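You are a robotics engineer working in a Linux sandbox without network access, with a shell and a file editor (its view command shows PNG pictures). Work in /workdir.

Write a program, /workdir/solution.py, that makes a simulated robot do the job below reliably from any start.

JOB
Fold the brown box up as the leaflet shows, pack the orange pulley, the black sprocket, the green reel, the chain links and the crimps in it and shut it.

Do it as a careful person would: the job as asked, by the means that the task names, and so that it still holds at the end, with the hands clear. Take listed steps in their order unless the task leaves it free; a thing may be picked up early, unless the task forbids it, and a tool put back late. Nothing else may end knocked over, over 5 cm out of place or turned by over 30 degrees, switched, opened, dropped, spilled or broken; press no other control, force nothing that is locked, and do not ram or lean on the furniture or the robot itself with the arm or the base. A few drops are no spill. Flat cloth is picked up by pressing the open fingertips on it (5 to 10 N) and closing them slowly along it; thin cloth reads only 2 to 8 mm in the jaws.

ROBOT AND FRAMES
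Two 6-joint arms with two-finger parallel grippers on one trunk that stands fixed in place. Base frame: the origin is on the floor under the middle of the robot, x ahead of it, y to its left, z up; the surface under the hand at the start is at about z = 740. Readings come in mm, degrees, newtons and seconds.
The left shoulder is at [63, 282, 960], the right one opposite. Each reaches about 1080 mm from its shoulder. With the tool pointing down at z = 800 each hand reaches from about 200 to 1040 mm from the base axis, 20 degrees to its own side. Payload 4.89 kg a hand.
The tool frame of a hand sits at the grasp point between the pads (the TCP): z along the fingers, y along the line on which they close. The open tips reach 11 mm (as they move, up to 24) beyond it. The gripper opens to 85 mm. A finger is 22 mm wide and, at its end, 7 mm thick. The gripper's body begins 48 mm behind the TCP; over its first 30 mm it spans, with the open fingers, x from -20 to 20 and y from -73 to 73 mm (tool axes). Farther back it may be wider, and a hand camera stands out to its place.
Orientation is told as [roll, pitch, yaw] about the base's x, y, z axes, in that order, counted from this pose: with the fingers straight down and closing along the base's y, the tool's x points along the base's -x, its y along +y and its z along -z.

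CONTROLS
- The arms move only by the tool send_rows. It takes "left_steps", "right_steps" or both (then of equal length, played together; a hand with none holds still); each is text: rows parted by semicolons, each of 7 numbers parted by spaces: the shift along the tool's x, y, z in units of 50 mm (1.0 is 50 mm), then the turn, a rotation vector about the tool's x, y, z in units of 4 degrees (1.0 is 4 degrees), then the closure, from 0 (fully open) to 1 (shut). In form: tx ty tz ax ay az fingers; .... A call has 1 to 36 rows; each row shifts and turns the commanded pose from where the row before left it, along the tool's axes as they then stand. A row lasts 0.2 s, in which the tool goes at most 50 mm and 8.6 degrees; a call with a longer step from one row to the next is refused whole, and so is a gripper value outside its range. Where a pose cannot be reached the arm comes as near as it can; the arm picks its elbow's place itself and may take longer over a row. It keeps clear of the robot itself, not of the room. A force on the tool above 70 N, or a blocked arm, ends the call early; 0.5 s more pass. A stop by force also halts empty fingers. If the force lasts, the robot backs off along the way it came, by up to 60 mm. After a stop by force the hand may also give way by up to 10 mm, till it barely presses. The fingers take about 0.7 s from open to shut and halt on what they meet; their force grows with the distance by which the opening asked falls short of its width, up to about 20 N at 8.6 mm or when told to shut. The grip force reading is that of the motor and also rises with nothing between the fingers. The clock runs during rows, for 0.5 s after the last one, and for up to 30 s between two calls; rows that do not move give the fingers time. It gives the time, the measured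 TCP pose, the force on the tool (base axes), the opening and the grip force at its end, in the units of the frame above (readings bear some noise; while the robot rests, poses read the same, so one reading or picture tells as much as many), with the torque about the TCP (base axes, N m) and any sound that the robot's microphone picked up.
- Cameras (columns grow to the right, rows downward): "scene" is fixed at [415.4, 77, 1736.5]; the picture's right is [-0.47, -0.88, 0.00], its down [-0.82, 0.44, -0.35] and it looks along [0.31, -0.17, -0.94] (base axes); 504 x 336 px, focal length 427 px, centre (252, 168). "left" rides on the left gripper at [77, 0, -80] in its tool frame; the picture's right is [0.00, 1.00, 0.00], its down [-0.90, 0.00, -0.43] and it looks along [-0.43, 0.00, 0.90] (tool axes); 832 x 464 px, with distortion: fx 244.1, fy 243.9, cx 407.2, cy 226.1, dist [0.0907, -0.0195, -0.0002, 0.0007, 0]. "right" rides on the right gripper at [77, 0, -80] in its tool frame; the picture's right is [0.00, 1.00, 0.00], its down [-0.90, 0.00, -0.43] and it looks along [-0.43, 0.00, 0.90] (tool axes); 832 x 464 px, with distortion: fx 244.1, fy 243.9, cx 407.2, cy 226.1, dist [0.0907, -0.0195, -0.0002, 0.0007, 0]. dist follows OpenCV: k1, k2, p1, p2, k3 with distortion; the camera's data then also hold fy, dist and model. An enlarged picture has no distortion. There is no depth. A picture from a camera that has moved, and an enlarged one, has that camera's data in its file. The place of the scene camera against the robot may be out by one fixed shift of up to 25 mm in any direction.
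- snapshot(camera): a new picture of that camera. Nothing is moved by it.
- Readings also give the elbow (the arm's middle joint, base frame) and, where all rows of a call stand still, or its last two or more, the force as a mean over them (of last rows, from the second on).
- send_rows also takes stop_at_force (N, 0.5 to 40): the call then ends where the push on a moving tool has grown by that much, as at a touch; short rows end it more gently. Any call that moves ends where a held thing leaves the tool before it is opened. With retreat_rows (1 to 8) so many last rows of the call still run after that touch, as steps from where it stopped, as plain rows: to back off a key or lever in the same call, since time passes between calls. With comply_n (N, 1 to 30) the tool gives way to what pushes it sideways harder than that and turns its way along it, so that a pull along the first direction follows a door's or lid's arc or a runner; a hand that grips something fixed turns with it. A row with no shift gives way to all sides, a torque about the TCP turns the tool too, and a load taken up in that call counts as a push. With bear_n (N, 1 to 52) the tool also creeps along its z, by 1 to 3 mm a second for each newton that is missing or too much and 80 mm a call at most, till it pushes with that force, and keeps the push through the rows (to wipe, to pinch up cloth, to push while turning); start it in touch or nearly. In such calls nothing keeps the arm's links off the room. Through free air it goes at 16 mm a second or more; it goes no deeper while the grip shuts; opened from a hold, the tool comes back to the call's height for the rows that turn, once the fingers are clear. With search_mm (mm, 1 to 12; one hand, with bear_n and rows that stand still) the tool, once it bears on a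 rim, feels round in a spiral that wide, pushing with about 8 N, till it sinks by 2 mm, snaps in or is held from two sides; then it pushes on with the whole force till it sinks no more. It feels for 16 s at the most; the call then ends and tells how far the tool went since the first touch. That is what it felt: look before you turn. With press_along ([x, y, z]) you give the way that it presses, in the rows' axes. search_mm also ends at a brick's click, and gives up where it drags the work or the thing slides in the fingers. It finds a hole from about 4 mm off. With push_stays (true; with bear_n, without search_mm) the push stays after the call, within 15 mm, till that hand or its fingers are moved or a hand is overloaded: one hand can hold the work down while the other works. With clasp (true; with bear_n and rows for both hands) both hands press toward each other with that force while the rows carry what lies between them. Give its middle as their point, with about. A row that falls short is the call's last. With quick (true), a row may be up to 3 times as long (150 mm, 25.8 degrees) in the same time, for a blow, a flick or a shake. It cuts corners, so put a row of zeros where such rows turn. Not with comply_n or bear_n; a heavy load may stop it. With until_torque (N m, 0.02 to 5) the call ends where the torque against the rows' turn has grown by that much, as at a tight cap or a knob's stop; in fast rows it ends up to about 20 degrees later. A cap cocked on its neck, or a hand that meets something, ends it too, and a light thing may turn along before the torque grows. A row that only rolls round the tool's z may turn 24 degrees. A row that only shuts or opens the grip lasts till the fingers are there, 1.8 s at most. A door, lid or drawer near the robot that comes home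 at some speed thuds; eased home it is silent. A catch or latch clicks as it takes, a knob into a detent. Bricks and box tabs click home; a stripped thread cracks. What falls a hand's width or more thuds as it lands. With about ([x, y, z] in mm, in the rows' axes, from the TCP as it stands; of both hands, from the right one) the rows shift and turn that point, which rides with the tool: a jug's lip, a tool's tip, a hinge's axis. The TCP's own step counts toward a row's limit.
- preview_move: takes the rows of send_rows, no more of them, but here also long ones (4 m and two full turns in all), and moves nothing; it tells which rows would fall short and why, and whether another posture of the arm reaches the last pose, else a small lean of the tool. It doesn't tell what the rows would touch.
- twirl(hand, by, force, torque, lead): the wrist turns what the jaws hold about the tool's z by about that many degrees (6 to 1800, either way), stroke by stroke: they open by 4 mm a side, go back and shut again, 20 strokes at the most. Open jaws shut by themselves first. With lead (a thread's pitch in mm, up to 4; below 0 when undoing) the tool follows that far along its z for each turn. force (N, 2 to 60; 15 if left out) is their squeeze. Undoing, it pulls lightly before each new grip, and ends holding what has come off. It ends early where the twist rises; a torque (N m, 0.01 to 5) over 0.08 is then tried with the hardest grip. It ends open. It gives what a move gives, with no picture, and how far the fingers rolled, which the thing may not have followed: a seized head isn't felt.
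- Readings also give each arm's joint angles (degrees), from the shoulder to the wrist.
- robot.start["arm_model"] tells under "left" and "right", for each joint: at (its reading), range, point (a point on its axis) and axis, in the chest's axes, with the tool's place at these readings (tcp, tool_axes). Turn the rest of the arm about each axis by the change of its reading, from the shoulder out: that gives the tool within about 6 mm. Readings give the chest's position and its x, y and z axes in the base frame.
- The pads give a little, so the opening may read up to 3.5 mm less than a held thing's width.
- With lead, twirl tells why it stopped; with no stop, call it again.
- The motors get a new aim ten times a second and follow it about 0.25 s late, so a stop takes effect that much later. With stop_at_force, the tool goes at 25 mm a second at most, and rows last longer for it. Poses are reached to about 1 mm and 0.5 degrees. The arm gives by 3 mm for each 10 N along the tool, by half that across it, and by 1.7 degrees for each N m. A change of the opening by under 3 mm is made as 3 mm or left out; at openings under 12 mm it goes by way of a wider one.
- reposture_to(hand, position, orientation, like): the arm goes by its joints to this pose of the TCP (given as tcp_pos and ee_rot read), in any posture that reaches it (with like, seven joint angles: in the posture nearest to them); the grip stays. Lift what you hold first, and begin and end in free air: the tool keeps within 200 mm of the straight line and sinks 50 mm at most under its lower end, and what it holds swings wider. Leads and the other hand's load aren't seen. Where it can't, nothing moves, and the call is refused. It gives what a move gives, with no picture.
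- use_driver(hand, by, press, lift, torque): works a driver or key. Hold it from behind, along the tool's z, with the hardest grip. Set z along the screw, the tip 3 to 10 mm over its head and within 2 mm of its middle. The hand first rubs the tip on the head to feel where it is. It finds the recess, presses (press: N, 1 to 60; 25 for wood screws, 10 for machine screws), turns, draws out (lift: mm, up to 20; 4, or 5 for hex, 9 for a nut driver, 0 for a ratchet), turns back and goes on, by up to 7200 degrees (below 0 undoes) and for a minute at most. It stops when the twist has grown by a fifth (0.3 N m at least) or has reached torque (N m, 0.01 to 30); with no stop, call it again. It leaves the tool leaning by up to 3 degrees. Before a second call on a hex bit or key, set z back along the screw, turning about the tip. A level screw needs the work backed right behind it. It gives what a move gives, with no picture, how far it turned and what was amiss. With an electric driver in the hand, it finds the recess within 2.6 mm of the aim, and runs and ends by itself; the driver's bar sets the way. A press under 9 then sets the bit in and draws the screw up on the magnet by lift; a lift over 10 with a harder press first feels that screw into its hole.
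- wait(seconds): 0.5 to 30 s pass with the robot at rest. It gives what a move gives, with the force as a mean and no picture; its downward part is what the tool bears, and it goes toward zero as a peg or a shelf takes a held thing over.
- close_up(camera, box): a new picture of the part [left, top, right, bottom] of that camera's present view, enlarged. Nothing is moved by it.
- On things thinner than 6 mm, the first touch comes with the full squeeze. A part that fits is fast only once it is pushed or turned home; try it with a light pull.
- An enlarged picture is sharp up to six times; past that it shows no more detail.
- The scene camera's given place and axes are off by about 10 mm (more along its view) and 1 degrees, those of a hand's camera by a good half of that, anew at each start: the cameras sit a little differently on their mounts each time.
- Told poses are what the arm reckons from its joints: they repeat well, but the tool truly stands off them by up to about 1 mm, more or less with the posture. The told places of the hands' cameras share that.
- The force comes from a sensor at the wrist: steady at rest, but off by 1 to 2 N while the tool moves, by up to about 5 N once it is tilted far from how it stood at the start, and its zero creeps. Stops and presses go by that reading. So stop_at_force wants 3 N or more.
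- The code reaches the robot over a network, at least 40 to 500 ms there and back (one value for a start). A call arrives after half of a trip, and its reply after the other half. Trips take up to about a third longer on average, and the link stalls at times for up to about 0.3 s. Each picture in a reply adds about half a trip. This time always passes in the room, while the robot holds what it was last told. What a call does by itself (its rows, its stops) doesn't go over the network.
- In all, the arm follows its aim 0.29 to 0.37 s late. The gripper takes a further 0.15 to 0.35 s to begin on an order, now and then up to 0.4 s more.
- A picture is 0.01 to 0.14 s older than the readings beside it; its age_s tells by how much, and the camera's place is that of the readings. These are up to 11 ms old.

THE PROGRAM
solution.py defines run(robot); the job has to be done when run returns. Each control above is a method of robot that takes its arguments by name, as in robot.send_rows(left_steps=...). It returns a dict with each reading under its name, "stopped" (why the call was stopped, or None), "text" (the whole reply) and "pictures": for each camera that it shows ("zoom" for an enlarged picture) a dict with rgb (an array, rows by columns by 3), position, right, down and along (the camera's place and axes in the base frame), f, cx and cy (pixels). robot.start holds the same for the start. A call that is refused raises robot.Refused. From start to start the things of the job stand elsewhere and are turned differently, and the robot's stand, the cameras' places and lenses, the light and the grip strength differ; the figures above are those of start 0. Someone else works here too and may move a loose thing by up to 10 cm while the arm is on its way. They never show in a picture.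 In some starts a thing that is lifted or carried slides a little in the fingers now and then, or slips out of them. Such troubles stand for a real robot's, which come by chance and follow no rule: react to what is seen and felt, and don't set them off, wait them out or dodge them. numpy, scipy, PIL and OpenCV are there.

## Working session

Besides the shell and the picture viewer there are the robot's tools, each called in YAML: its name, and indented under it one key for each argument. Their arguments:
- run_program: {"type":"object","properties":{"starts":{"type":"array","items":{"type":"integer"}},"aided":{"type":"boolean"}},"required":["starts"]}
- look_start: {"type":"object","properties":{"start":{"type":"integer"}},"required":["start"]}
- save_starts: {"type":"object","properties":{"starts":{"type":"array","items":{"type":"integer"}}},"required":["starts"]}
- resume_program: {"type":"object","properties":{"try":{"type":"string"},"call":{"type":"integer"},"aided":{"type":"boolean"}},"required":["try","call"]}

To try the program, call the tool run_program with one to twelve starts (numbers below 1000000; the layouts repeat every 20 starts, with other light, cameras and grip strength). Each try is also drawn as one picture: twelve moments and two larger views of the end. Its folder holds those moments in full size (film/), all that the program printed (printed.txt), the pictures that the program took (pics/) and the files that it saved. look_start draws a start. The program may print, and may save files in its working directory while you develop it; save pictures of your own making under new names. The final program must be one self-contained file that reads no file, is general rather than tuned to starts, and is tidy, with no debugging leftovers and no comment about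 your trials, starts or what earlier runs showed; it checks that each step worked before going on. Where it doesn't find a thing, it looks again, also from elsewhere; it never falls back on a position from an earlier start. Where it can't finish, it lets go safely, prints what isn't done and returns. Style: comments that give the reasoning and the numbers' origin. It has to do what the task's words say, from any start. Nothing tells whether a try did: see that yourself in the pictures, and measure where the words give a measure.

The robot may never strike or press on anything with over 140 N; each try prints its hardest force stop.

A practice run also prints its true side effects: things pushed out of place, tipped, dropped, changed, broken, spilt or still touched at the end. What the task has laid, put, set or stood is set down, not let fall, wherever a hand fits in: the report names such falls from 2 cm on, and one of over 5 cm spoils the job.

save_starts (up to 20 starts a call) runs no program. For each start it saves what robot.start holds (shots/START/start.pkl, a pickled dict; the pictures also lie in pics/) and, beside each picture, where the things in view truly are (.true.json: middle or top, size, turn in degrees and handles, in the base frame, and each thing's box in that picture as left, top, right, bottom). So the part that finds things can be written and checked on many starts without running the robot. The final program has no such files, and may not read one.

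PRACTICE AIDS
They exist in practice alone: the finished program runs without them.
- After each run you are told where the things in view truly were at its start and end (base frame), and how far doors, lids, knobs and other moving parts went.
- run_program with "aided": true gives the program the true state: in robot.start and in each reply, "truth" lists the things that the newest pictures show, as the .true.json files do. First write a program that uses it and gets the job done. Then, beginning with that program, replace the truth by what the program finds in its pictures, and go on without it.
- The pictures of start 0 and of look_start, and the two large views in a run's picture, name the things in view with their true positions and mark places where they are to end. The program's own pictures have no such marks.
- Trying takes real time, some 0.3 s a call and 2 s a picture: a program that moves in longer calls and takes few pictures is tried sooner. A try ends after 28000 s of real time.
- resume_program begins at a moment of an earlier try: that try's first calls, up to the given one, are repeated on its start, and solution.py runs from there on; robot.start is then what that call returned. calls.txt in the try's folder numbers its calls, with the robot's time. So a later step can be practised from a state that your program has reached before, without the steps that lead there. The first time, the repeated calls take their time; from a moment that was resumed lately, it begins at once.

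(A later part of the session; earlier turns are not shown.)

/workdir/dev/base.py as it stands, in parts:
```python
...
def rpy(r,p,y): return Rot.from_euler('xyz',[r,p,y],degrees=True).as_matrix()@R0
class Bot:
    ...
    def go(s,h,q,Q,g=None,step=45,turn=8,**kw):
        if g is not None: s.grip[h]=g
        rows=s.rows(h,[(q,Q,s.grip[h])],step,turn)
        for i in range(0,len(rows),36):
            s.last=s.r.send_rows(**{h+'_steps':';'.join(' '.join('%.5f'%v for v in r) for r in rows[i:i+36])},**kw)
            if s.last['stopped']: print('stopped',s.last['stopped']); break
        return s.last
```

run_program:
  starts: [0]
  aided: true

```text
start 0: the program ran to its end; ended at 9 s after 12 calls; force stops 0; side effects: none; picture: runs/002_start0/film.png
truly, at the start (base frame, mm): brown box middle [753.0, -186.0, 741.0], turned 174.0 degrees; orange pulley middle [665.0, 170.0, 758.0], turned -90.0 degrees; brown box inside top [752.0, -187.0, 743.0], turned 174.0 degrees; black sprocket middle [705.0, 90.0, 758.0], turned -90.0 degrees; green reel middle [750.0, 170.0, 759.0], turned -90.0 degrees; chain links middle [795.0, 90.0, 759.0], turned -90.0 degrees; crimps middle [840.0, 170.0, 759.0], turned -90.0 degrees; brown box back wall middle [741.0, -291.0, 741.0], turned to -0.0 degrees (shut 90.0, open 0.0); brown box lid middle [731.0, -391.0, 741.0], turned to 0.0 degrees (shut 90.0, open 0.0); brown box right back ear middle [629.0, -278.0, 741.0], turned to 0.0 degrees (shut 90.0, open 0.0); brown box right lid wing middle [628.0, -383.0, 741.0], turned to 0.0 degrees (shut 90.0, open 0.0); brown box left back ear middle [854.0, -302.0, 741.0], turned to 0.0 degrees (shut 90.0, open 0.0); brown box right side middle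 [640.0, -173.0, 741.0], turned to 0.0 degrees (shut 90.0, open 0.0); brown box left lid wing middle [833.0, -405.0, 741.0], turned to 0.0 degrees (shut 90.0, open 0.0); brown box left side middle [865.0, -198.0, 741.0], turned to 0.0 degrees (shut 90.0, open 0.0); box leaflet middle [966.0, -164.0, 885.0], turned -90.0 degrees
truly, at the end (base frame, mm): brown box middle [753.0, -186.0, 741.0], turned 174.0 degrees; orange pulley middle [665.0, 170.0, 758.0], turned -90.0 degrees; brown box inside top [752.0, -187.0, 743.0], turned 174.0 degrees; black sprocket middle [705.0, 90.0, 758.0], turned -90.0 degrees; green reel middle [750.0, 170.0, 759.0], turned -90.0 degrees; chain links middle [795.0, 90.0, 759.0], turned -90.0 degrees; crimps middle [840.0, 170.0, 759.0], turned -90.0 degrees; brown box lid middle [731.0, -391.0, 741.0], turned to 0.0 degrees (shut 90.0, open 0.0); brown box right lid wing middle [628.0, -383.0, 741.0], turned to 0.0 degrees (shut 90.0, open 0.0); brown box lid flap middle [720.0, -486.0, 741.0], turned to 0.0 degrees (shut 90.0, open 0.0); brown box back wall middle [741.0, -291.0, 741.0], turned to -0.0 degrees (shut 90.0, open 0.0); brown box left lid wing middle [833.0, -405.0, 741.0], turned to 0.0 degrees (shut 90.0, open 0.0); brown box right back ear middle [629.0, -278.0, 741.0], turned to 0.0 degrees (shut 90.0, open 0.0); brown box left back ear middle [854.0, -302.0, 741.0], turned to 0.0 degrees (shut 90.0, open 0.0); brown box right side middle [640.0, -173.0, 741.0], turned to 0.0 degrees (shut 90.0, open 0.0); brown box left side middle [865.0, -198.0, 741.0], turned to 0.0 degrees (shut 90.0, open 0.0)
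truly, parts that move: brown box back wall turns from 90 (shut) to 0 (open) degrees: -0 at the start, -0 to -0 on the way, -0 at the end; brown box lid turns from 90 (shut) to 0 (open) degrees: 0 at the start, 0 to 0 on the way, 0 at the end; brown box right back ear turns from 90 (shut) to 0 (open) degrees: 0 at the start, 0 to 0 on the way, 0 at the end; brown box right lid wing turns from 90 (shut) to 0 (open) degrees: 0 at the start, 0 to 0 on the way, 0 at the end; brown box left back ear turns from 90 (shut) to 0 (open) degrees: 0 at the start, 0 to 0 on the way, 0 at the end; brown box right side turns from 90 (shut) to 0 (open) degrees: 0 at the start, 0 to 0 on the way, 0 at the end; brown box left lid wing turns from 90 (shut) to 0 (open) degrees: 0 at the start, 0 to 0 on the way, 0 at the end; brown box left side turns from 90 (shut) to 0 (open) degrees: 0 at the start, 0 to 0 on the way, 0 at the end
own box inside', 'top': [752.0, -187.0, 743.0], 'size': [151.0, 126.0], 'yaw': 174.0}, {'name': 'black sprocket', 'centre': [705.0, 90.0, 758.0], 'size': [39.0, 45.0, 17.0], 'yaw': -90.0, 'tilt': 0, 'foot_top_z': [750.0, 767.0]}, {'name': 'green reel', 'centre': [750.0, 170.0, 759.0], 'size': [44.0, 44.0, 18.0], 'yaw': -90.0, 'tilt': 0, 'foot_top_z': [750.0, 768.0]}, {'name': 'chain links', 'centre': [795.0, 90.0, 759.0], 'size': [50.0, 34.0, 18.0], 'yaw': -90.0, 'tilt': 0, 'foot_top_z': [750.0, 768.0]}, {'name': 'crimps', 'centre': [840.0, 170.0, 759.0], 'size': [46.0, 30.0, 18.0], 'yaw': -90.0, 'tilt': 0, 'foot_top_z': [750.0, 768.0]}, {'name': 'brown box lid', 'centre': [731.0, -391.0, 741.0], 'moves': 'turns', 'axis': [-0.99, 0.11, 0.0], 'pivot': [739.0, -314.0, 741.0], 'now': 0.0, 'shut_open': [90.0, 0.0]}, {'name': 'brown box right lid wing', 'centre': [628.0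, -383.0, 741.0], 'handles': [[613.0, -392.0, 741.0]], 'moves': 'turns', 'axis': [0.11, 0.99, 0.0], 'pivot': [647.0, -382.0, 741.0], 'now': 0.0, 'shut_open': [90.0, 0.0]}, {'name': 'brown box lid flap', 'centre': [720.0, -486.0, 741.0], 'handles': [[719.0, -498.0, 741.0]], 'moves': 'turns', 'axis': [-0.99, 0.11, 0.0], 'pivot': [722.0, -467.0, 741.0], 'now': 0.0, 'shut_open': [90.0, 0.0]}, {'name': 'brown box back wall', 'centre': [741.0, -291.0, 741.0], 'moves': 'turns', 'axis': [-0.99, 0.11, 0.0], 'pivot': [744.0, -267.0, 741.0], 'now': -0.0, 'shut_open': [90.0, 0.0]}, {'name': 'brown box left lid wing', 'centre': [833.0, -405.0, 741.0], 'handles': [[845.0, -417.0, 741.0]], 'moves': 'turns', 'axis': [-0.11, -0.99, 0.0], 'pivot': [815.0, -400.0, 741.0], 'now': 0.0, 'shut_open': [90.0, 0.0]}, {'name': 'brown box right back ear', 'centre': [629.0, -278.0, 741.0], 'handles': [[631.0, -299.0, 741.0]], 'moves': 'turns', 'axis': [-0.99, 0.11, 0.0], 'pivot': [631.0, -251.0, 741.0], 'now': 0.0, 'shut_open': [90.0, 0.0]}, {'name': 'brown box left back ear', 'centre': [854.0, -302.0, 741.0], 'handles': [[842.0, -322.0, 741.0]], 'moves': 'turns', 'axis': [-0.99, 0.11, 0.0], 'pivot': [857.0, -275.0, 741.0], 'now': 0.0, 'shut_open': [90.0, 0.0]}, {'name': 'brown box right side', 'centre': [640.0, -173.0, 741.0], 'moves': 'turns', 'axis': [0.11, 0.99, 0.0], 'pivot': [664.0, -176.0, 741.0], 'now': 0.0, 'shut_open': [90.0, 0.0]}, {'name': 'brown box left side', 'centre': [865.0, -198.0, 741.0], 'moves': 'turns', 'axis': [-0.11, -0.99, 0.0], 'pivot': [841.0, -195.0, 741.0], 'now': 0.0, 'shut_open': [90.0, 0.0]}]
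```

```bash
cd /workdir; ls -R runs/002_start0; cut -c1-600 runs/002_start0/printed.txt | head -90; cat runs/002_start0/calls.txt | cut -c1-200
```

```text
runs/002_start0:
calls.txt
film
film.png
pics
printed.txt
solution.py

runs/002_start0/film:
00_0s.png
01_0s.png
02_0s.png
03_6s.png
04_6s.png
05_6s.png
06_6s.png
07_6s.png
08_6s.png
09_9s.png
10_9s.png
11_9s.png

runs/002_start0/pics:
000_left.json
000_left.png
000_right.json
000_right.png
000_scene.json
000_scene.png
002_right.json
002_right.png
003_zoom.json
003_zoom.png
004_zoom.json
004_zoom.png
005_zoom.json
005_zoom.png
006_zoom.json
006_zoom.png
008_right.json
008_right.png
011_right.json
011_right.png
013_right.json
013_right.png
[{'name': 'brown box', 'centre': [753.0, -186.0, 741.0], 'size': [178.0, 163.0, 3.0], 'yaw': 174.0, 'tilt': 0, 'foot_top_z': [740.0, 743.0]}, {'name': 'orange pulley', 'centre': [665.0, 170.0, 758.0], 'size': [44.0, 43.0, 16.0], 'yaw': -90.0, 'tilt': 0, 'foot_top_z': [750.0, 766.0]}, {'name': 'brown box inside', 'top': [752.0, -187.0, 743.0], 'size': [151.0, 126.0], 'yaw': 174.0}, {'name': 'black sprocket', 'centre': [705.0, 90.0, 758.0], 'size': [39.0, 45.0, 17.0], 'yaw': -90.0, 'tilt': 0, 'foot_top_z': [750.0, 767.0]}, {'name': 'green reel', 'centre': [750.0, 170.0, 759.0], 'size': [44.0, 44
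time: 1.8
left_tcp_pos: [476.6, 294.6, 1048.1]
left_ee_rot: [0.0, 0.0, 0.0]
left_wrist_force: [0.0, 0.5, -0.2]
left_ft_torque: [-0.06, 0.01, 0.0]
left_width: 85.2
left_grasp_force: 0.0
left_joint angles: [-1.2, -9.1, 0.0, 112.3, 103.2, 90.0, -1.2]
left_elbow: [-6.9, 412.1, 1379.9]
right_tcp_pos: [699.4, -164.0, 1010.2]
right_ee_rot: [-0.1, -40.1, -0.2]
right_wrist_force: [-0.9, 1.8, 1.6]
right_ft_torque: [-0.13, 0.0, -0.18]
right_width: 85.2
right_grasp_force: 0.0
right_joint angles: [13.8, 18.7, 0.0, 107.3, 165.3, 99.0, 10.8]
right_elbow: [191.0, -381.1, 1363.0]
right joints allow a turn about the tool's z of: [160.0, -180.0]
chest position: [0.1, 0.1, 960.1]
chest axes: [[1.0, 0.0, 0.0], [0.0, 1.0, -0.0001], [0.0, 0.0001, 1.0]]
dict_keys(['stopped', 'text', 'time', 'left_tcp_pos', 'left_ee_rot', 'left_wrist_force', 'left_ft_torque', 'left_width', 'left_grasp_force', 'left_joint angles', 'left_elbow', 'right_tcp_pos', 'right_ee_rot', 'right_wrist_force', 'right_ft_torque', 'right_width', 'right_grasp_force', 'right_joint angles', 'right_elbow', "right joints allow a turn about the tool's z of", 'chest position', 'chest axes', 'truth', 'pictures']) dict_keys([])
taken
2.63 times; it has an f, cx and cy of its own
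{'position': array([ 589.5, -163.8, 1021.2]), 'right': array([ 0.0032,  1.    , -0.0017]), 'down': array([4.115e-01, 3.000e-04, 9.114e-01]), 'along': array([ 0.9114, -0.0036, -0.4115]), 'f': 641.1, 'cx': 160.5, 'cy': 68.4, 'age_s': 0.048}
[{'name': 'brown box', 'centre': [753.0, -186.0, 741.0], 'size': [178.0, 163.0, 3.0], 'yaw': 174.0, 'tilt': 0, 'foot_top_z': [740.0, 743.0]}, {'name': 'orange pulley', 'centre': [665.0, 170.0, 758.0], 'size': [44.0, 43.0, 16.0], 'yaw': -90.0, 'tilt': 0, 'foot_top_z': [750.0, 766.0]}, {'name': 'brown box inside', 'top': [752.0, -187.0, 743.0], 'size': [151.0, 126.0], 'yaw': 174.0}, {'name': 'black sprocket', 'centre': [705.0, 90.0, 758.0], 'size': [39.0, 45.0, 17.0], 'yaw': -90.0, 'tilt': 0, 'foot_top_z': [750.0, 767.0]}, {'name': 'green reel', 'centre': [750.0, 170.0, 759.0], 'size': [44.0, 44
1 1.8 s send_rows
2 1.8 s snapshot
3 1.9 s close_up
4 2.0 s close_up
5 2.1 s close_up
6 2.2 s close_up
7 4.8 s send_rows
8 4.8 s snapshot
9 6.4 s send_rows
10 6.5 s snapshot
11 8.6 s send_rows
12 8.7 s snapshot
```

View /workdir/runs/002_start0/film.png

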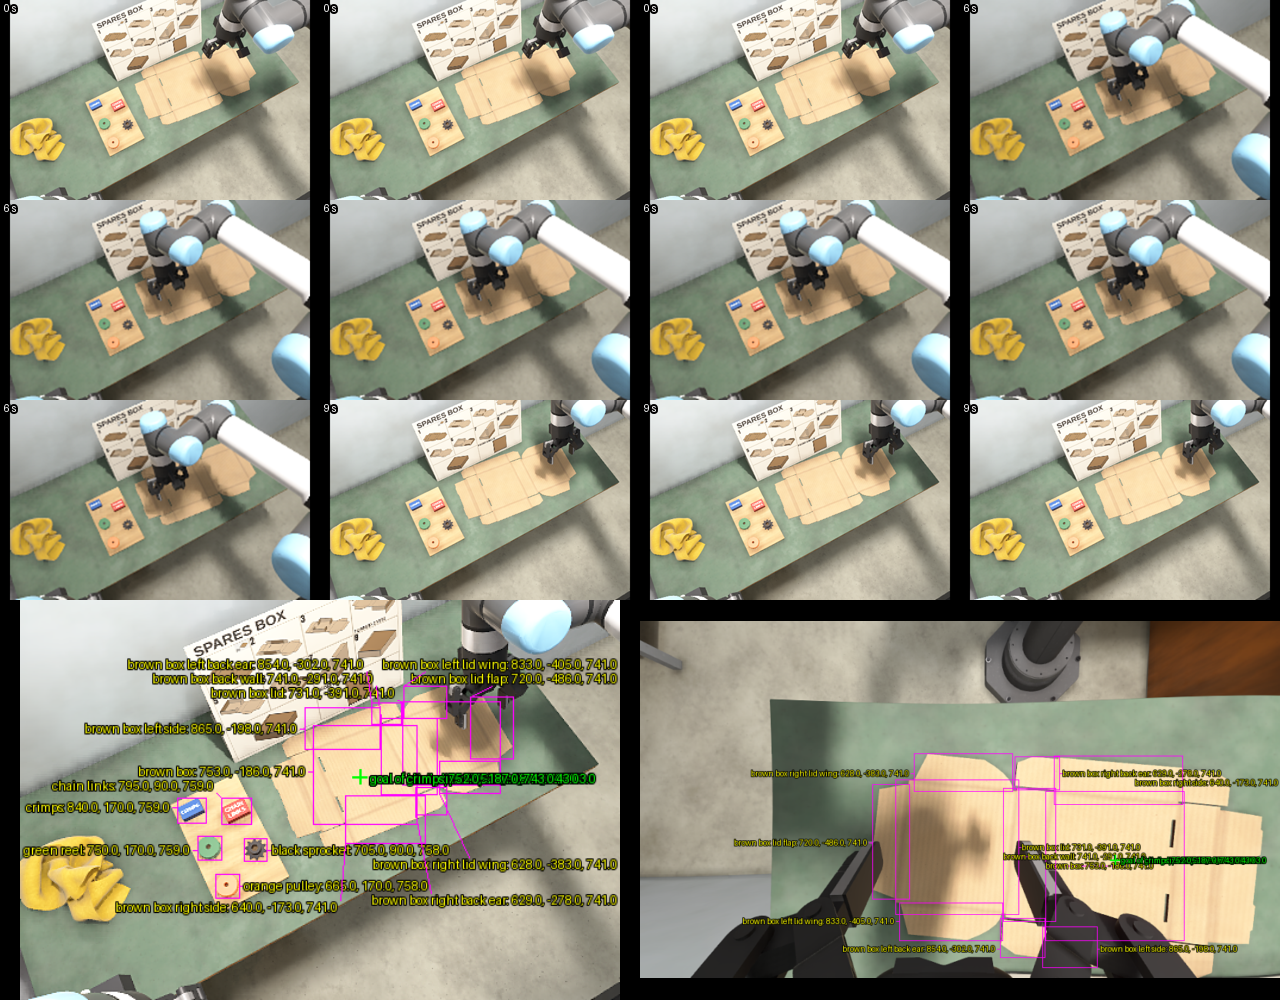

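```bash
cd /workdir; python3 -c "
from PIL import Image
d='runs/002_start0/pics/'
ims=[Image.open(d+f'00{i}_zoom.png').rotate(180) for i in (6,5,4,3)]
w,h=ims[0].size;print(w,h)
W=Image.new('RGB',(2*w,2*h))
for i,m in enumerate(ims): W.paste(m,((i%2)*w,(i//2)*h))
W.save('pics/leaf.png')
"
```

```text
832 461
```

View /workdir/pics/leaf.png

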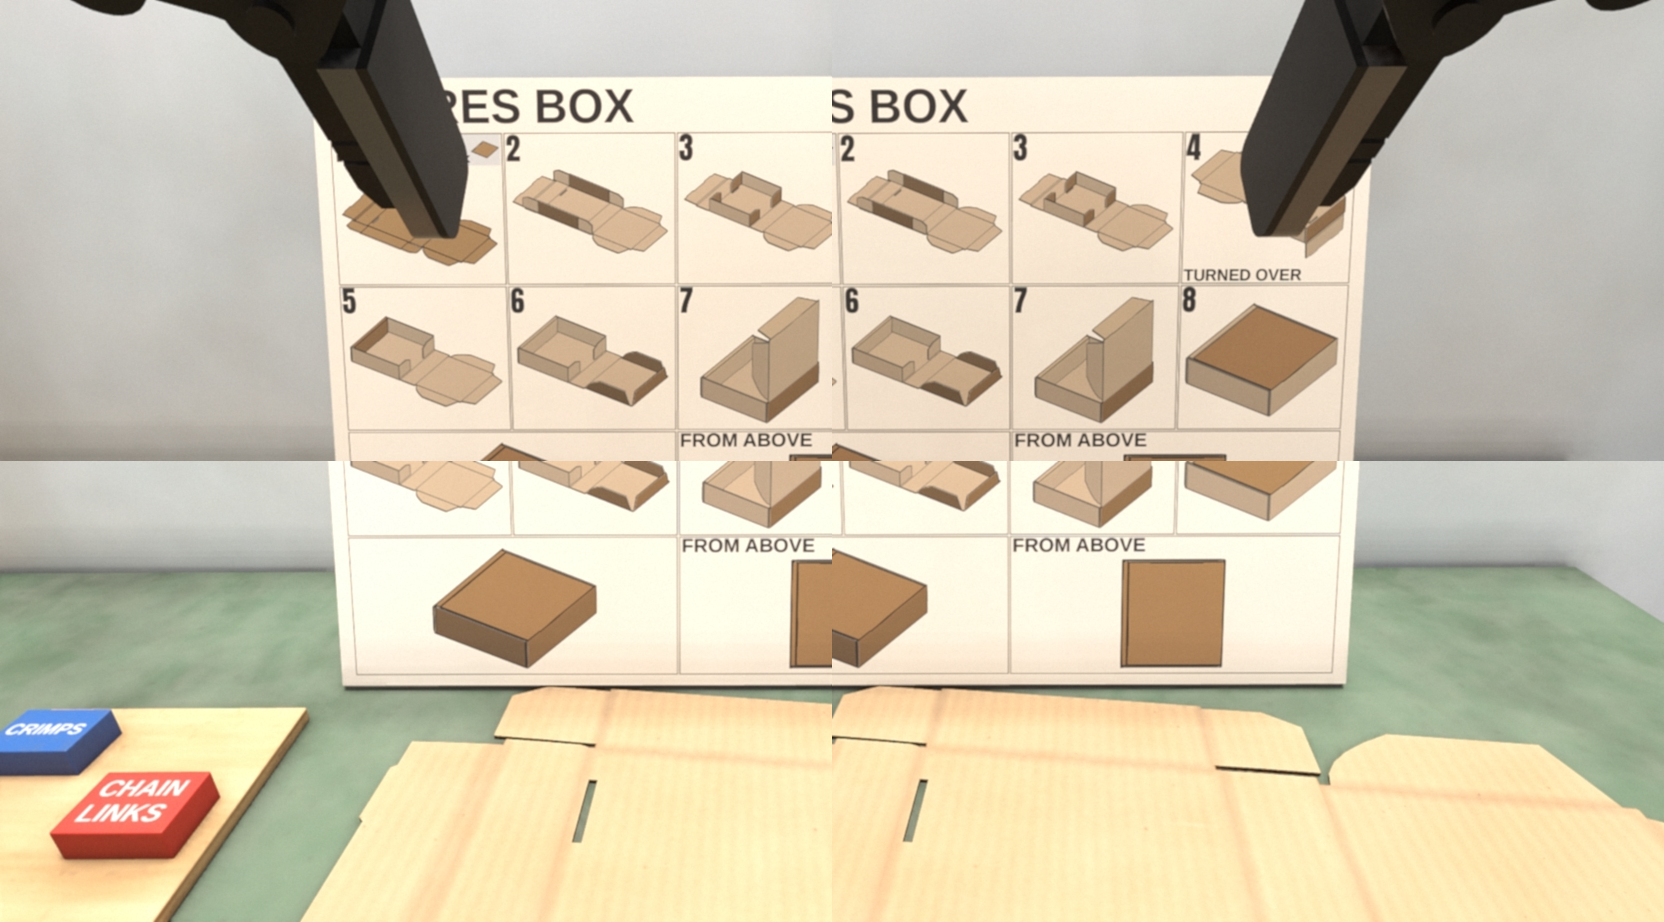

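View /workdir/runs/002_start0/pics/002_right.png

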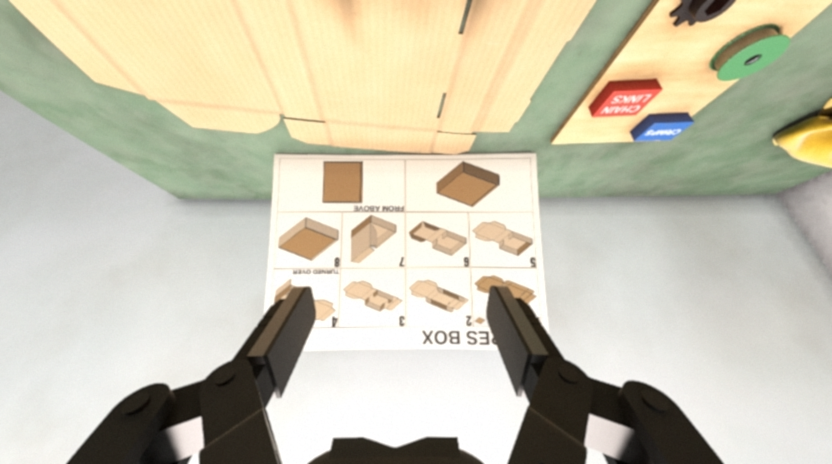

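View /workdir/runs/002_start0/pics/008_right.png

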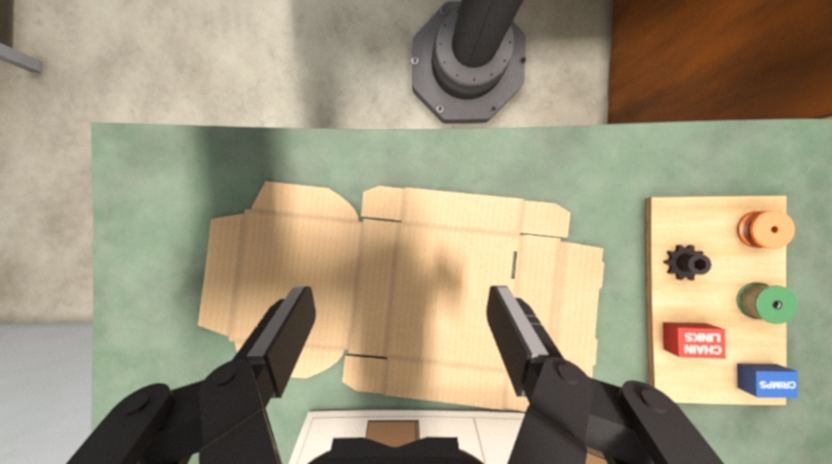

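```bash
cd /workdir; cat dev/base.py > solution.py; cat >> solution.py <<'EOF'
def run(robot):
    b=Bot(robot)
    out={}
    def zoom(n,cam,box):
        r=robot.close_up(camera=cam,box=box); out[n]=r['pictures']['zoom']
    r=b.go('right',[760,-164,1050],rpy(0,-30,0))
    r=robot.snapshot(camera='right'); out['leaf']=r['pictures']['right']
    zoom('l1','right',[430,200,600,295]); zoom('l2','right',[220,200,390,295]); zoom('l3','right',[330,200,500,295])
    zoom('l4','right',[400,130,570,225]); zoom('l5','right',[250,130,420,225])
    r=b.go('right',[720,-230,960],rpy(0,0,0))
    for i,y in enumerate((-60,-180,-300,-420)):
        r=b.go('right',[760,y,920],rpy(0,0,0))
        r=robot.snapshot(camera='right'); out['b%d'%i]=r['pictures']['right']
        zoom('z%d'%i,'right',[207,40,607,300])
    # gripper views
    b.go('right',[600,-100,950],rpy(0,0,0))
    b.go('left',[600,250,1000],rpy(0,0,0))
    b.go('left',[600,200,1000],rpy(-64.5,0,0)@Rot.from_euler('z',90,degrees=True).as_matrix())
    for g in (0,0.5,1):
        b.go('right',[600,-100,950],rpy(0,0,0),g); r=robot.wait(seconds=1)
        r=robot.snapshot(camera='left'); out['gA%s'%g]=r['pictures']['left']; print(r['text'])
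        zoom('gAz%s'%g,'left',[257,100,557,330])
    for g in (1,0.75,0.5,0):
        b.go('right',[600,-100,950],rpy(0,0,90),g); r=robot.wait(seconds=1); print(r['text'])
        r=robot.snapshot(camera='left'); out['gB%s'%g]=r['pictures']['left']
        zoom('gBz%s'%g,'left',[257,100,557,330])
    pickle.dump(out,open('geo.pkl','wb'))
EOF
```

```text
(no output)
```

run_program:
  starts: [3]

```text
start 3: the program ran to its end; ended at 47 s after 51 calls; force stops 0; side effects: closet door is still touched; picture: runs/003_start3/film.png
truly, at the start (base frame, mm): brown box middle [745.0, -199.0, 741.0], turned -180.0 degrees; orange pulley middle [665.0, 170.0, 758.0], turned -90.0 degrees; brown box inside top [745.0, -200.0, 743.0], turned -180.0 degrees; black sprocket middle [705.0, 90.0, 758.0], turned -90.0 degrees; green reel middle [750.0, 170.0, 759.0], turned -90.0 degrees; chain links middle [795.0, 90.0, 759.0], turned -90.0 degrees; crimps middle [840.0, 170.0, 759.0], turned -90.0 degrees; brown box right side middle [632.0, -199.0, 741.0], turned to 0.0 degrees (shut 90.0, open 0.0); brown box back wall middle [745.0, -305.0, 741.0], turned to -0.0 degrees (shut 90.0, open 0.0); brown box right back ear middle [632.0, -304.0, 741.0], turned to 0.0 degrees (shut 90.0, open 0.0); brown box front wall middle [745.0, -93.0, 741.0], turned to -0.0 degrees (shut 90.0, open 0.0); brown box right front ear middle [631.0, -92.0, 741.0], turned to -0.0 degrees (shut 90.0, open 0.0); brown box wall top middle [744.0, -66.0, 741.0], turned to -0.0 degrees (shut 90.0, open 0.0); brown box left side middle [858.0, -198.0, 741.0], turned to 0.0 degrees (shut 90.0, open 0.0); brown box inner wall middle [744.0, -39.0, 741.0], turned to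 0.0 degrees (shut 90.0, open 0.0); brown box left back ear middle [858.0, -304.0, 741.0], turned to 0.0 degrees (shut 90.0, open 0.0)
truly, at the end (base frame, mm): brown box middle [745.0, -199.0, 741.0], turned -180.0 degrees; orange pulley middle [665.0, 170.0, 758.0], turned -90.0 degrees; brown box inside top [745.0, -200.0, 743.0], turned -180.0 degrees; black sprocket middle [705.0, 90.0, 758.0], turned -90.0 degrees; green reel middle [750.0, 170.0, 759.0], turned -90.0 degrees; chain links middle [795.0, 90.0, 759.0], turned -90.0 degrees; crimps middle [840.0, 170.0, 759.0], turned -90.0 degrees; brown box right front ear middle [631.0, -92.0, 741.0], turned to -0.0 degrees (shut 90.0, open 0.0); brown box right side middle [632.0, -199.0, 741.0], turned to 0.0 degrees (shut 90.0, open 0.0); brown box front wall middle [745.0, -93.0, 741.0], turned to -0.0 degrees (shut 90.0, open 0.0); brown box wall top middle [744.0, -66.0, 741.0], turned to -0.0 degrees (shut 90.0, open 0.0); brown box inner wall middle [744.0, -39.0, 741.0], turned to 0.0 degrees (shut 90.0, open 0.0); brown box right back ear middle [632.0, -304.0, 741.0], turned to 0.0 degrees (shut 90.0, open 0.0); goods board middle [750.0, 130.0, 745.0], turned -90.0 degrees; brown box back wall middle [745.0, -305.0, 741.0], turned to -0.0 degrees (shut 90.0, open 0.0); brown box left front ear middle [858.0, -91.0, 741.0], turned to -0.0 degrees (shut 90.0, open 0.0)
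truly, parts that move: brown box right side turns from 90 (shut) to 0 (open) degrees: 0 at the start, 0 to 0 on the way, 0 at the end; brown box back wall turns from 90 (shut) to 0 (open) degrees: -0 at the start, -0 to -0 on the way, -0 at the end; brown box right back ear turns from 90 (shut) to 0 (open) degrees: 0 at the start, 0 to 0 on the way, 0 at the end; brown box front wall turns from 90 (shut) to 0 (open) degrees: -0 at the start, -0 to -0 on the way, -0 at the end; brown box right front ear turns from 90 (shut) to 0 (open) degrees: -0 at the start, -0 to -0 on the way, -0 at the end; brown box wall top turns from 90 (shut) to 0 (open) degrees: -0 at the start, -0 to -0 on the way, -0 at the end; brown box left side turns from 90 (shut) to 0 (open) degrees: 0 at the start, 0 to 0 on the way, 0 at the end; brown box inner wall turns from 90 (shut) to 0 (open) degrees: 0 at the start, 0 to 0 on the way, 0 at the end
[0.0, -0.0003, 1.0]]
stops so far: 1
time: 38.7
left_tcp_pos: [599.7, 205.1, 1001.4]
left_ee_rot: [-11.1, -55.8, -68.7]
left_wrist_force: [-2.0, -1.3, 1.8]
left_mean force: [-2.19, -1.22, 1.96]
left_ft_torque: [0.35, -0.2, 0.22]
left_width: 85.3
left_grasp_force: 0.1
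left_joint angles: [-13.5, 10.4, 0.0, 115.3, 117.4, 33.9, -92.5]
left_elbow: [136.0, 431.0, 1378.0]
right_tcp_pos: [599.9, -100.3, 950.0]
right_ee_rot: [0.1, 0.4, 90.2]
right_wrist_force: [1.2, -0.1, 0.2]
right_mean force: [0.9, 0.15, 0.22]
right_ft_torque: [0.03, 0.17, 0.03]
right_width: 20.8
right_grasp_force: 0.0
right_joint angles: [18.5, 21.8, 0.0, 92.7, 114.3, 90.4, -71.7]
right_elbow: [206.9, -362.9, 1355.0]
the left forearm leant on something, up to 6 N
chest position: [0.0, -0.3, 960.1]
chest axes: [[1.0, 0.0, 0.0], [0.0, 1.0, 0.0003], [0.0, -0.0003, 1.0]]
stops so far: 1
time: 42.4
left_tcp_pos: [599.7, 205.1, 1001.4]
left_ee_rot: [-11.1, -55.8, -68.7]
left_wrist_force: [-2.3, -1.3, 2.0]
left_mean force: [-2.2, -1.21, 1.96]
left_ft_torque: [0.36, -0.22, 0.25]
left_width: 85.3
left_grasp_force: 0.1
left_joint angles: [-13.5, 10.4, 0.0, 115.3, 117.4, 33.9, -92.5]
left_elbow: [136.0, 431.0, 1378.0]
right_tcp_pos: [600.3, -99.8, 950.0]
right_ee_rot: [-0.2, 0.0, 90.2]
right_wrist_force: [0.0, -0.1, 0.3]
right_mean force: [0.14, -0.15, 0.37]
right_ft_torque: [0.01, 0.01, 0.01]
right_width: 42.9
right_grasp_force: 0.0
right_joint angles: [18.4, 21.6, 0.0, 93.0, 114.8, 90.1, -71.8]
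right_elbow: [206.1, -364.0, 1355.1]
the left forearm leant on something, up to 6 N
chest position: [0.0, -0.3, 960.1]
chest axes: [[1.0, 0.0, 0.0], [0.0, 1.0, 0.0003], [0.0, -0.0003, 1.0]]
stops so far: 1
time: 46.1
left_tcp_pos: [599.7, 205.1, 1001.4]
left_ee_rot: [-11.1, -55.8, -68.7]
left_wrist_force: [-2.1, -1.2, 2.1]
left_mean force: [-2.21, -1.22, 1.98]
left_ft_torque: [0.38, -0.2, 0.24]
left_width: 85.3
left_grasp_force: 0.1
left_joint angles: [-13.5, 10.4, 0.0, 115.3, 117.4, 33.9, -92.5]
left_elbow: [136.0, 431.0, 1378.0]
right_tcp_pos: [599.4, -99.7, 949.9]
right_ee_rot: [-0.2, 0.0, 90.1]
right_wrist_force: [-0.1, 0.2, 0.2]
right_mean force: [-0.03, 0.27, 0.19]
right_ft_torque: [-0.05, -0.01, 0.03]
right_width: 85.3
right_grasp_force: 0.1
right_joint angles: [18.4, 21.5, 0.0, 93.2, 114.9, 90.0, -71.7]
right_elbow: [206.1, -364.0, 1355.1]
the left forearm leant on something, up to 6 N
chest position: [0.0, -0.3, 960.1]
chest axes: [[1.0, 0.0, 0.0], [0.0, 1.0, 0.0003], [0.0, -0.0003, 1.0]]
stops so far: 1
```

View /workdir/runs/003_start3/film.png

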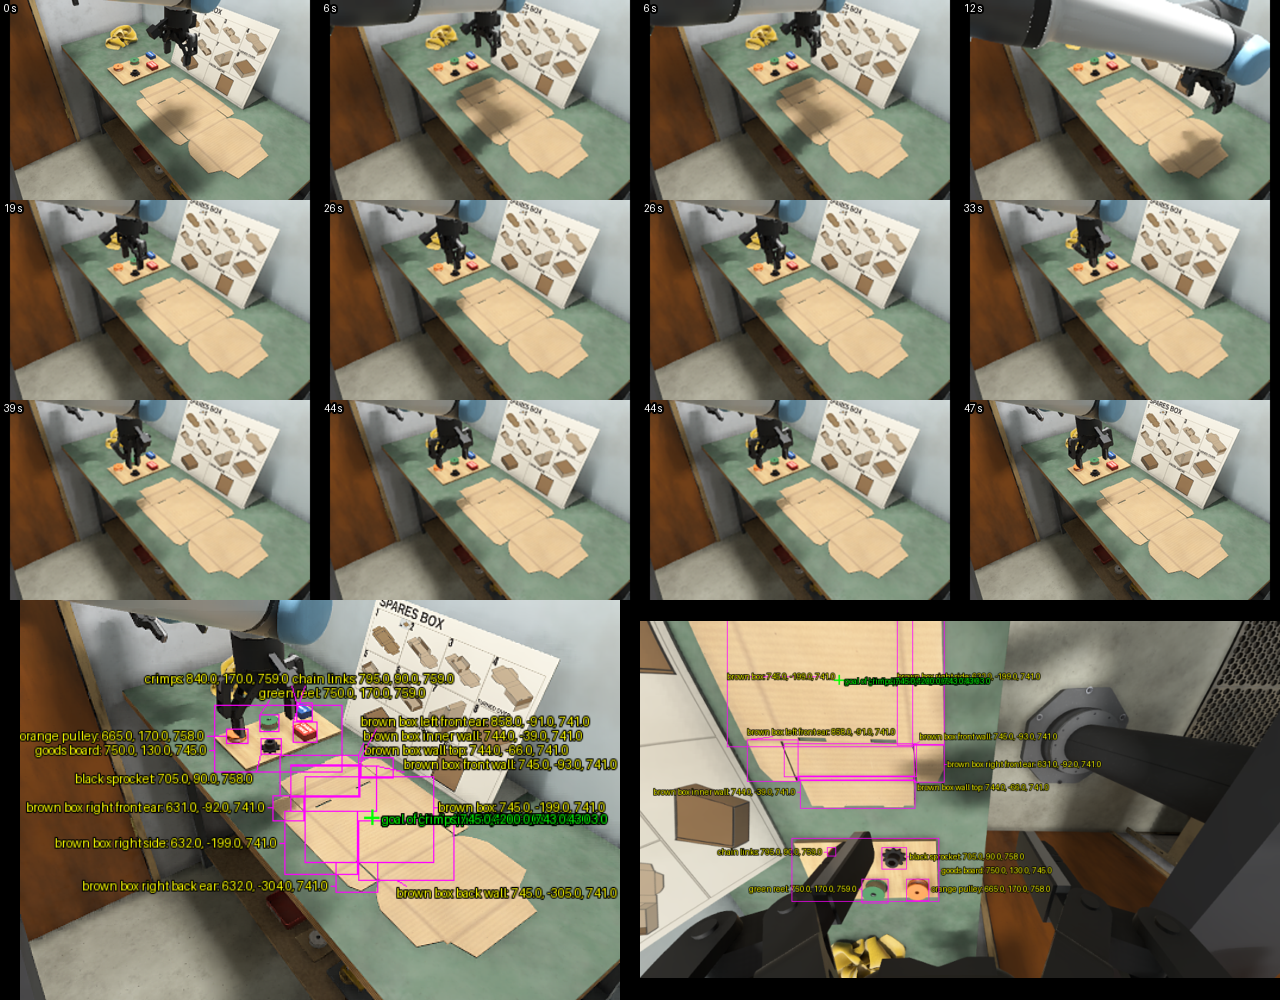

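```bash
cd /workdir; ls runs/003_start3 runs/003_start3/pics | head -80; head -30 runs/003_start3/printed.txt; python3 -c "
import pickle,numpy as np
from PIL import Image
o=pickle.load(open('runs/003_start3/geo.pkl','rb'))
ims=[Image.fromarray(o[k]['rgb']).rotate(180) for k in ('l1','l2','l4','l5')]
w,h=ims[0].size
W=Image.new('RGB',(2*w,2*h))
for i,m in enumerate(ims): W.paste(m,((i%2)*w,(i//2)*h))
W.save('pics/leaf.png')
"
```

```text
runs/003_start3:
calls.txt
film
film.png
geo.pkl
pics
printed.txt
solution.py

runs/003_start3/pics:
000_left.json
000_left.png
000_right.json
000_right.png
000_scene.json
000_scene.png
002_right.json
002_right.png
003_zoom.json
003_zoom.png
004_zoom.json
004_zoom.png
005_zoom.json
005_zoom.png
006_zoom.json
006_zoom.png
007_zoom.json
007_zoom.png
011_right.json
011_right.png
012_zoom.json
012_zoom.png
014_right.json
014_right.png
015_zoom.json
015_zoom.png
017_right.json
017_right.png
018_zoom.json
018_zoom.png
021_right.json
021_right.png
022_zoom.json
022_zoom.png
029_left.json
029_left.png
030_zoom.json
030_zoom.png
034_left.json
034_left.png
035_zoom.json
035_zoom.png
038_left.json
038_left.png
039_zoom.json
039_zoom.png
043_left.json
043_left.png
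044_zoom.json
044_zoom.png
048_left.json
048_left.png
049_zoom.json
049_zoom.png
052_left.json
052_left.png
053_zoom.json
053_zoom.png
057_left.json
057_left.png
058_zoom.json
058_zoom.png
stopped stopped in row 14 (left hand): the arm was blocked; the commanded pose is now the measured one
taken
taken
taken
time: 34.9
left_tcp_pos: [599.7, 205.1, 1001.4]
left_ee_rot: [-11.1, -55.8, -68.6]
left_wrist_force: [-2.3, -1.4, 2.0]
left_mean force: [-2.17, -1.22, 1.98]
left_ft_torque: [0.37, -0.22, 0.26]
left_width: 85.3
left_grasp_force: 0.0
left_joint angles: [-13.5, 10.4, 0.0, 115.3, 117.4, 33.9, -92.5]
left_elbow: [136.0, 431.0, 1378.0]
right_tcp_pos: [599.9, -100.2, 950.0]
right_ee_rot: [0.2, -0.3, 89.7]
right_wrist_force: [-0.2, 0.3, 0.3]
right_mean force: [0.09, 0.09, 0.4]
right_ft_torque: [-0.04, -0.04, 0.04]
right_width: 0.0
right_grasp_force: 28.0
right_joint angles: [18.2, 21.6, 0.0, 92.9, 114.4, 89.7, -71.5]
right_elbow: [207.1, -363.7, 1355.1]
the left forearm leant on something, up to 7 N
chest position: [0.0, -0.3, 960.1]
chest axes: [[1.0, 0.0, 0.0], [0.0, 1.0, 0.0003], [0.0, -0.0003, 1.0]]
stops so far: 1
time: 38.7
left_tcp_pos: [599.7, 205.1, 1001.4]
left_ee_rot: [-11.1, -55.8, -68.7]
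```

View /workdir/pics/leaf.png

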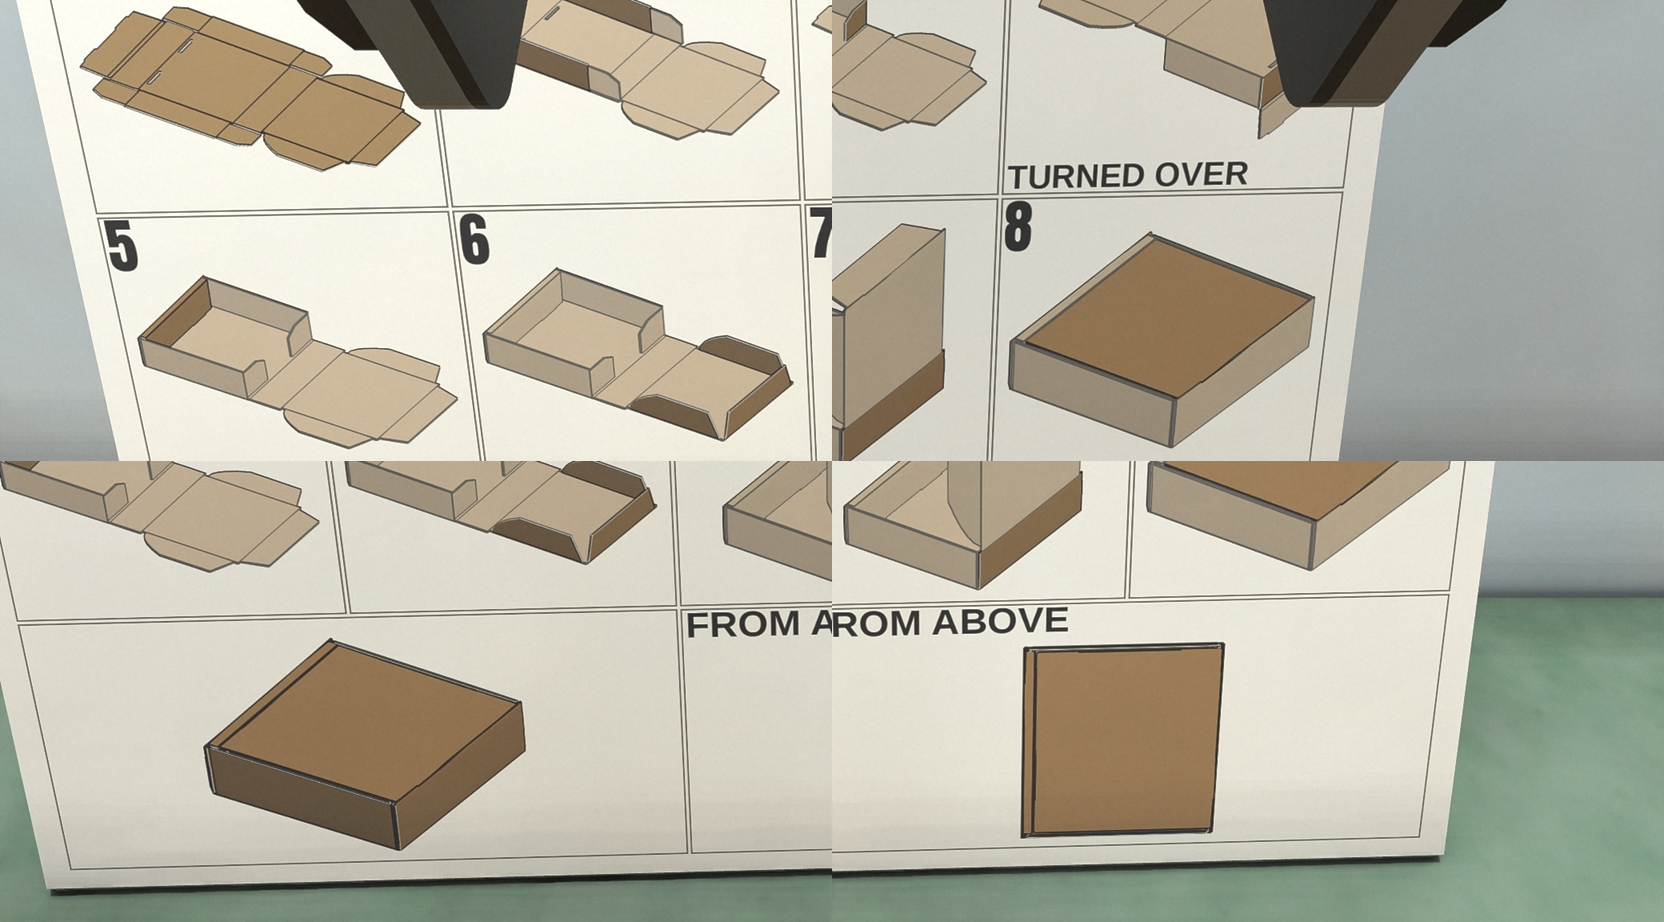

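```bash
cd /workdir; cat > dev/vis.py <<'EOF'
import numpy as np, cv2
def project(cam,P):
    d=np.asarray(P,float)-cam['position']
    z=d@cam['along']; x=d@cam['right']/z; y=d@cam['down']/z
    if 'dist' in cam:
        k1,k2,p1,p2,k3=cam['dist']; r2=x*x+y*y
        g=1+k1*r2+k2*r2*r2+k3*r2**3
        x,y=x*g+2*p1*x*y+p2*(r2+2*x*x), y*g+p1*(r2+2*y*y)+2*p2*x*y
    return np.stack([cam['cx']+cam['f']*x,cam['cy']+cam.get('fy',cam['f'])*y],-1)
def ortho(cam,origin,u,v,nu,nv,res):
    U,V=np.meshgrid(np.arange(nu)*res,np.arange(nv)*res)
    P=np.asarray(origin,float)+U[...,None]*np.asarray(u,float)+V[...,None]*np.asarray(v,float)
    px=project(cam,P).astype(np.float32)
    return cv2.remap(cam['rgb'],px[...,0],px[...,1],cv2.INTER_CUBIC)
EOF
python3 -c "
import sys; sys.path.insert(0,'dev')
from vis import *
import pickle
from PIL import Image
o=pickle.load(open('runs/003_start3/geo.pkl','rb'))
res=0.25
ims=[]
for k,y in zip(('z0','z1','z2','z3'),(-60,-180,-300,-420)):
    im=ortho(o[k],[745+150,y+100,743],[0,-1,0],[-1,0,0],int(200/res),int(300/res),res)
    for gy in range(-600,100,20):
        c=int((y+100-gy)/res)
        if 0<=c<im.shape[1]:
            cv2.line(im,(c,0),(c,14),(255,0,0),1); cv2.putText(im,str(gy+199),(c-14,28),0,0.4,(255,0,0))
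    for gx in range(-140,150,20):
        r=int((150-gx)/res); cv2.line(im,(0,r),(14,r),(255,0,0),1); cv2.putText(im,str(gx),(16,r+4),0,0.4,(255,0,0))
    ims.append(im)
Image.fromarray(np.hstack(ims[:2])).save('pics/o1.png'); Image.fromarray(np.hstack(ims[2:])).save('pics/o2.png')
"
```

```text
(no output)
```

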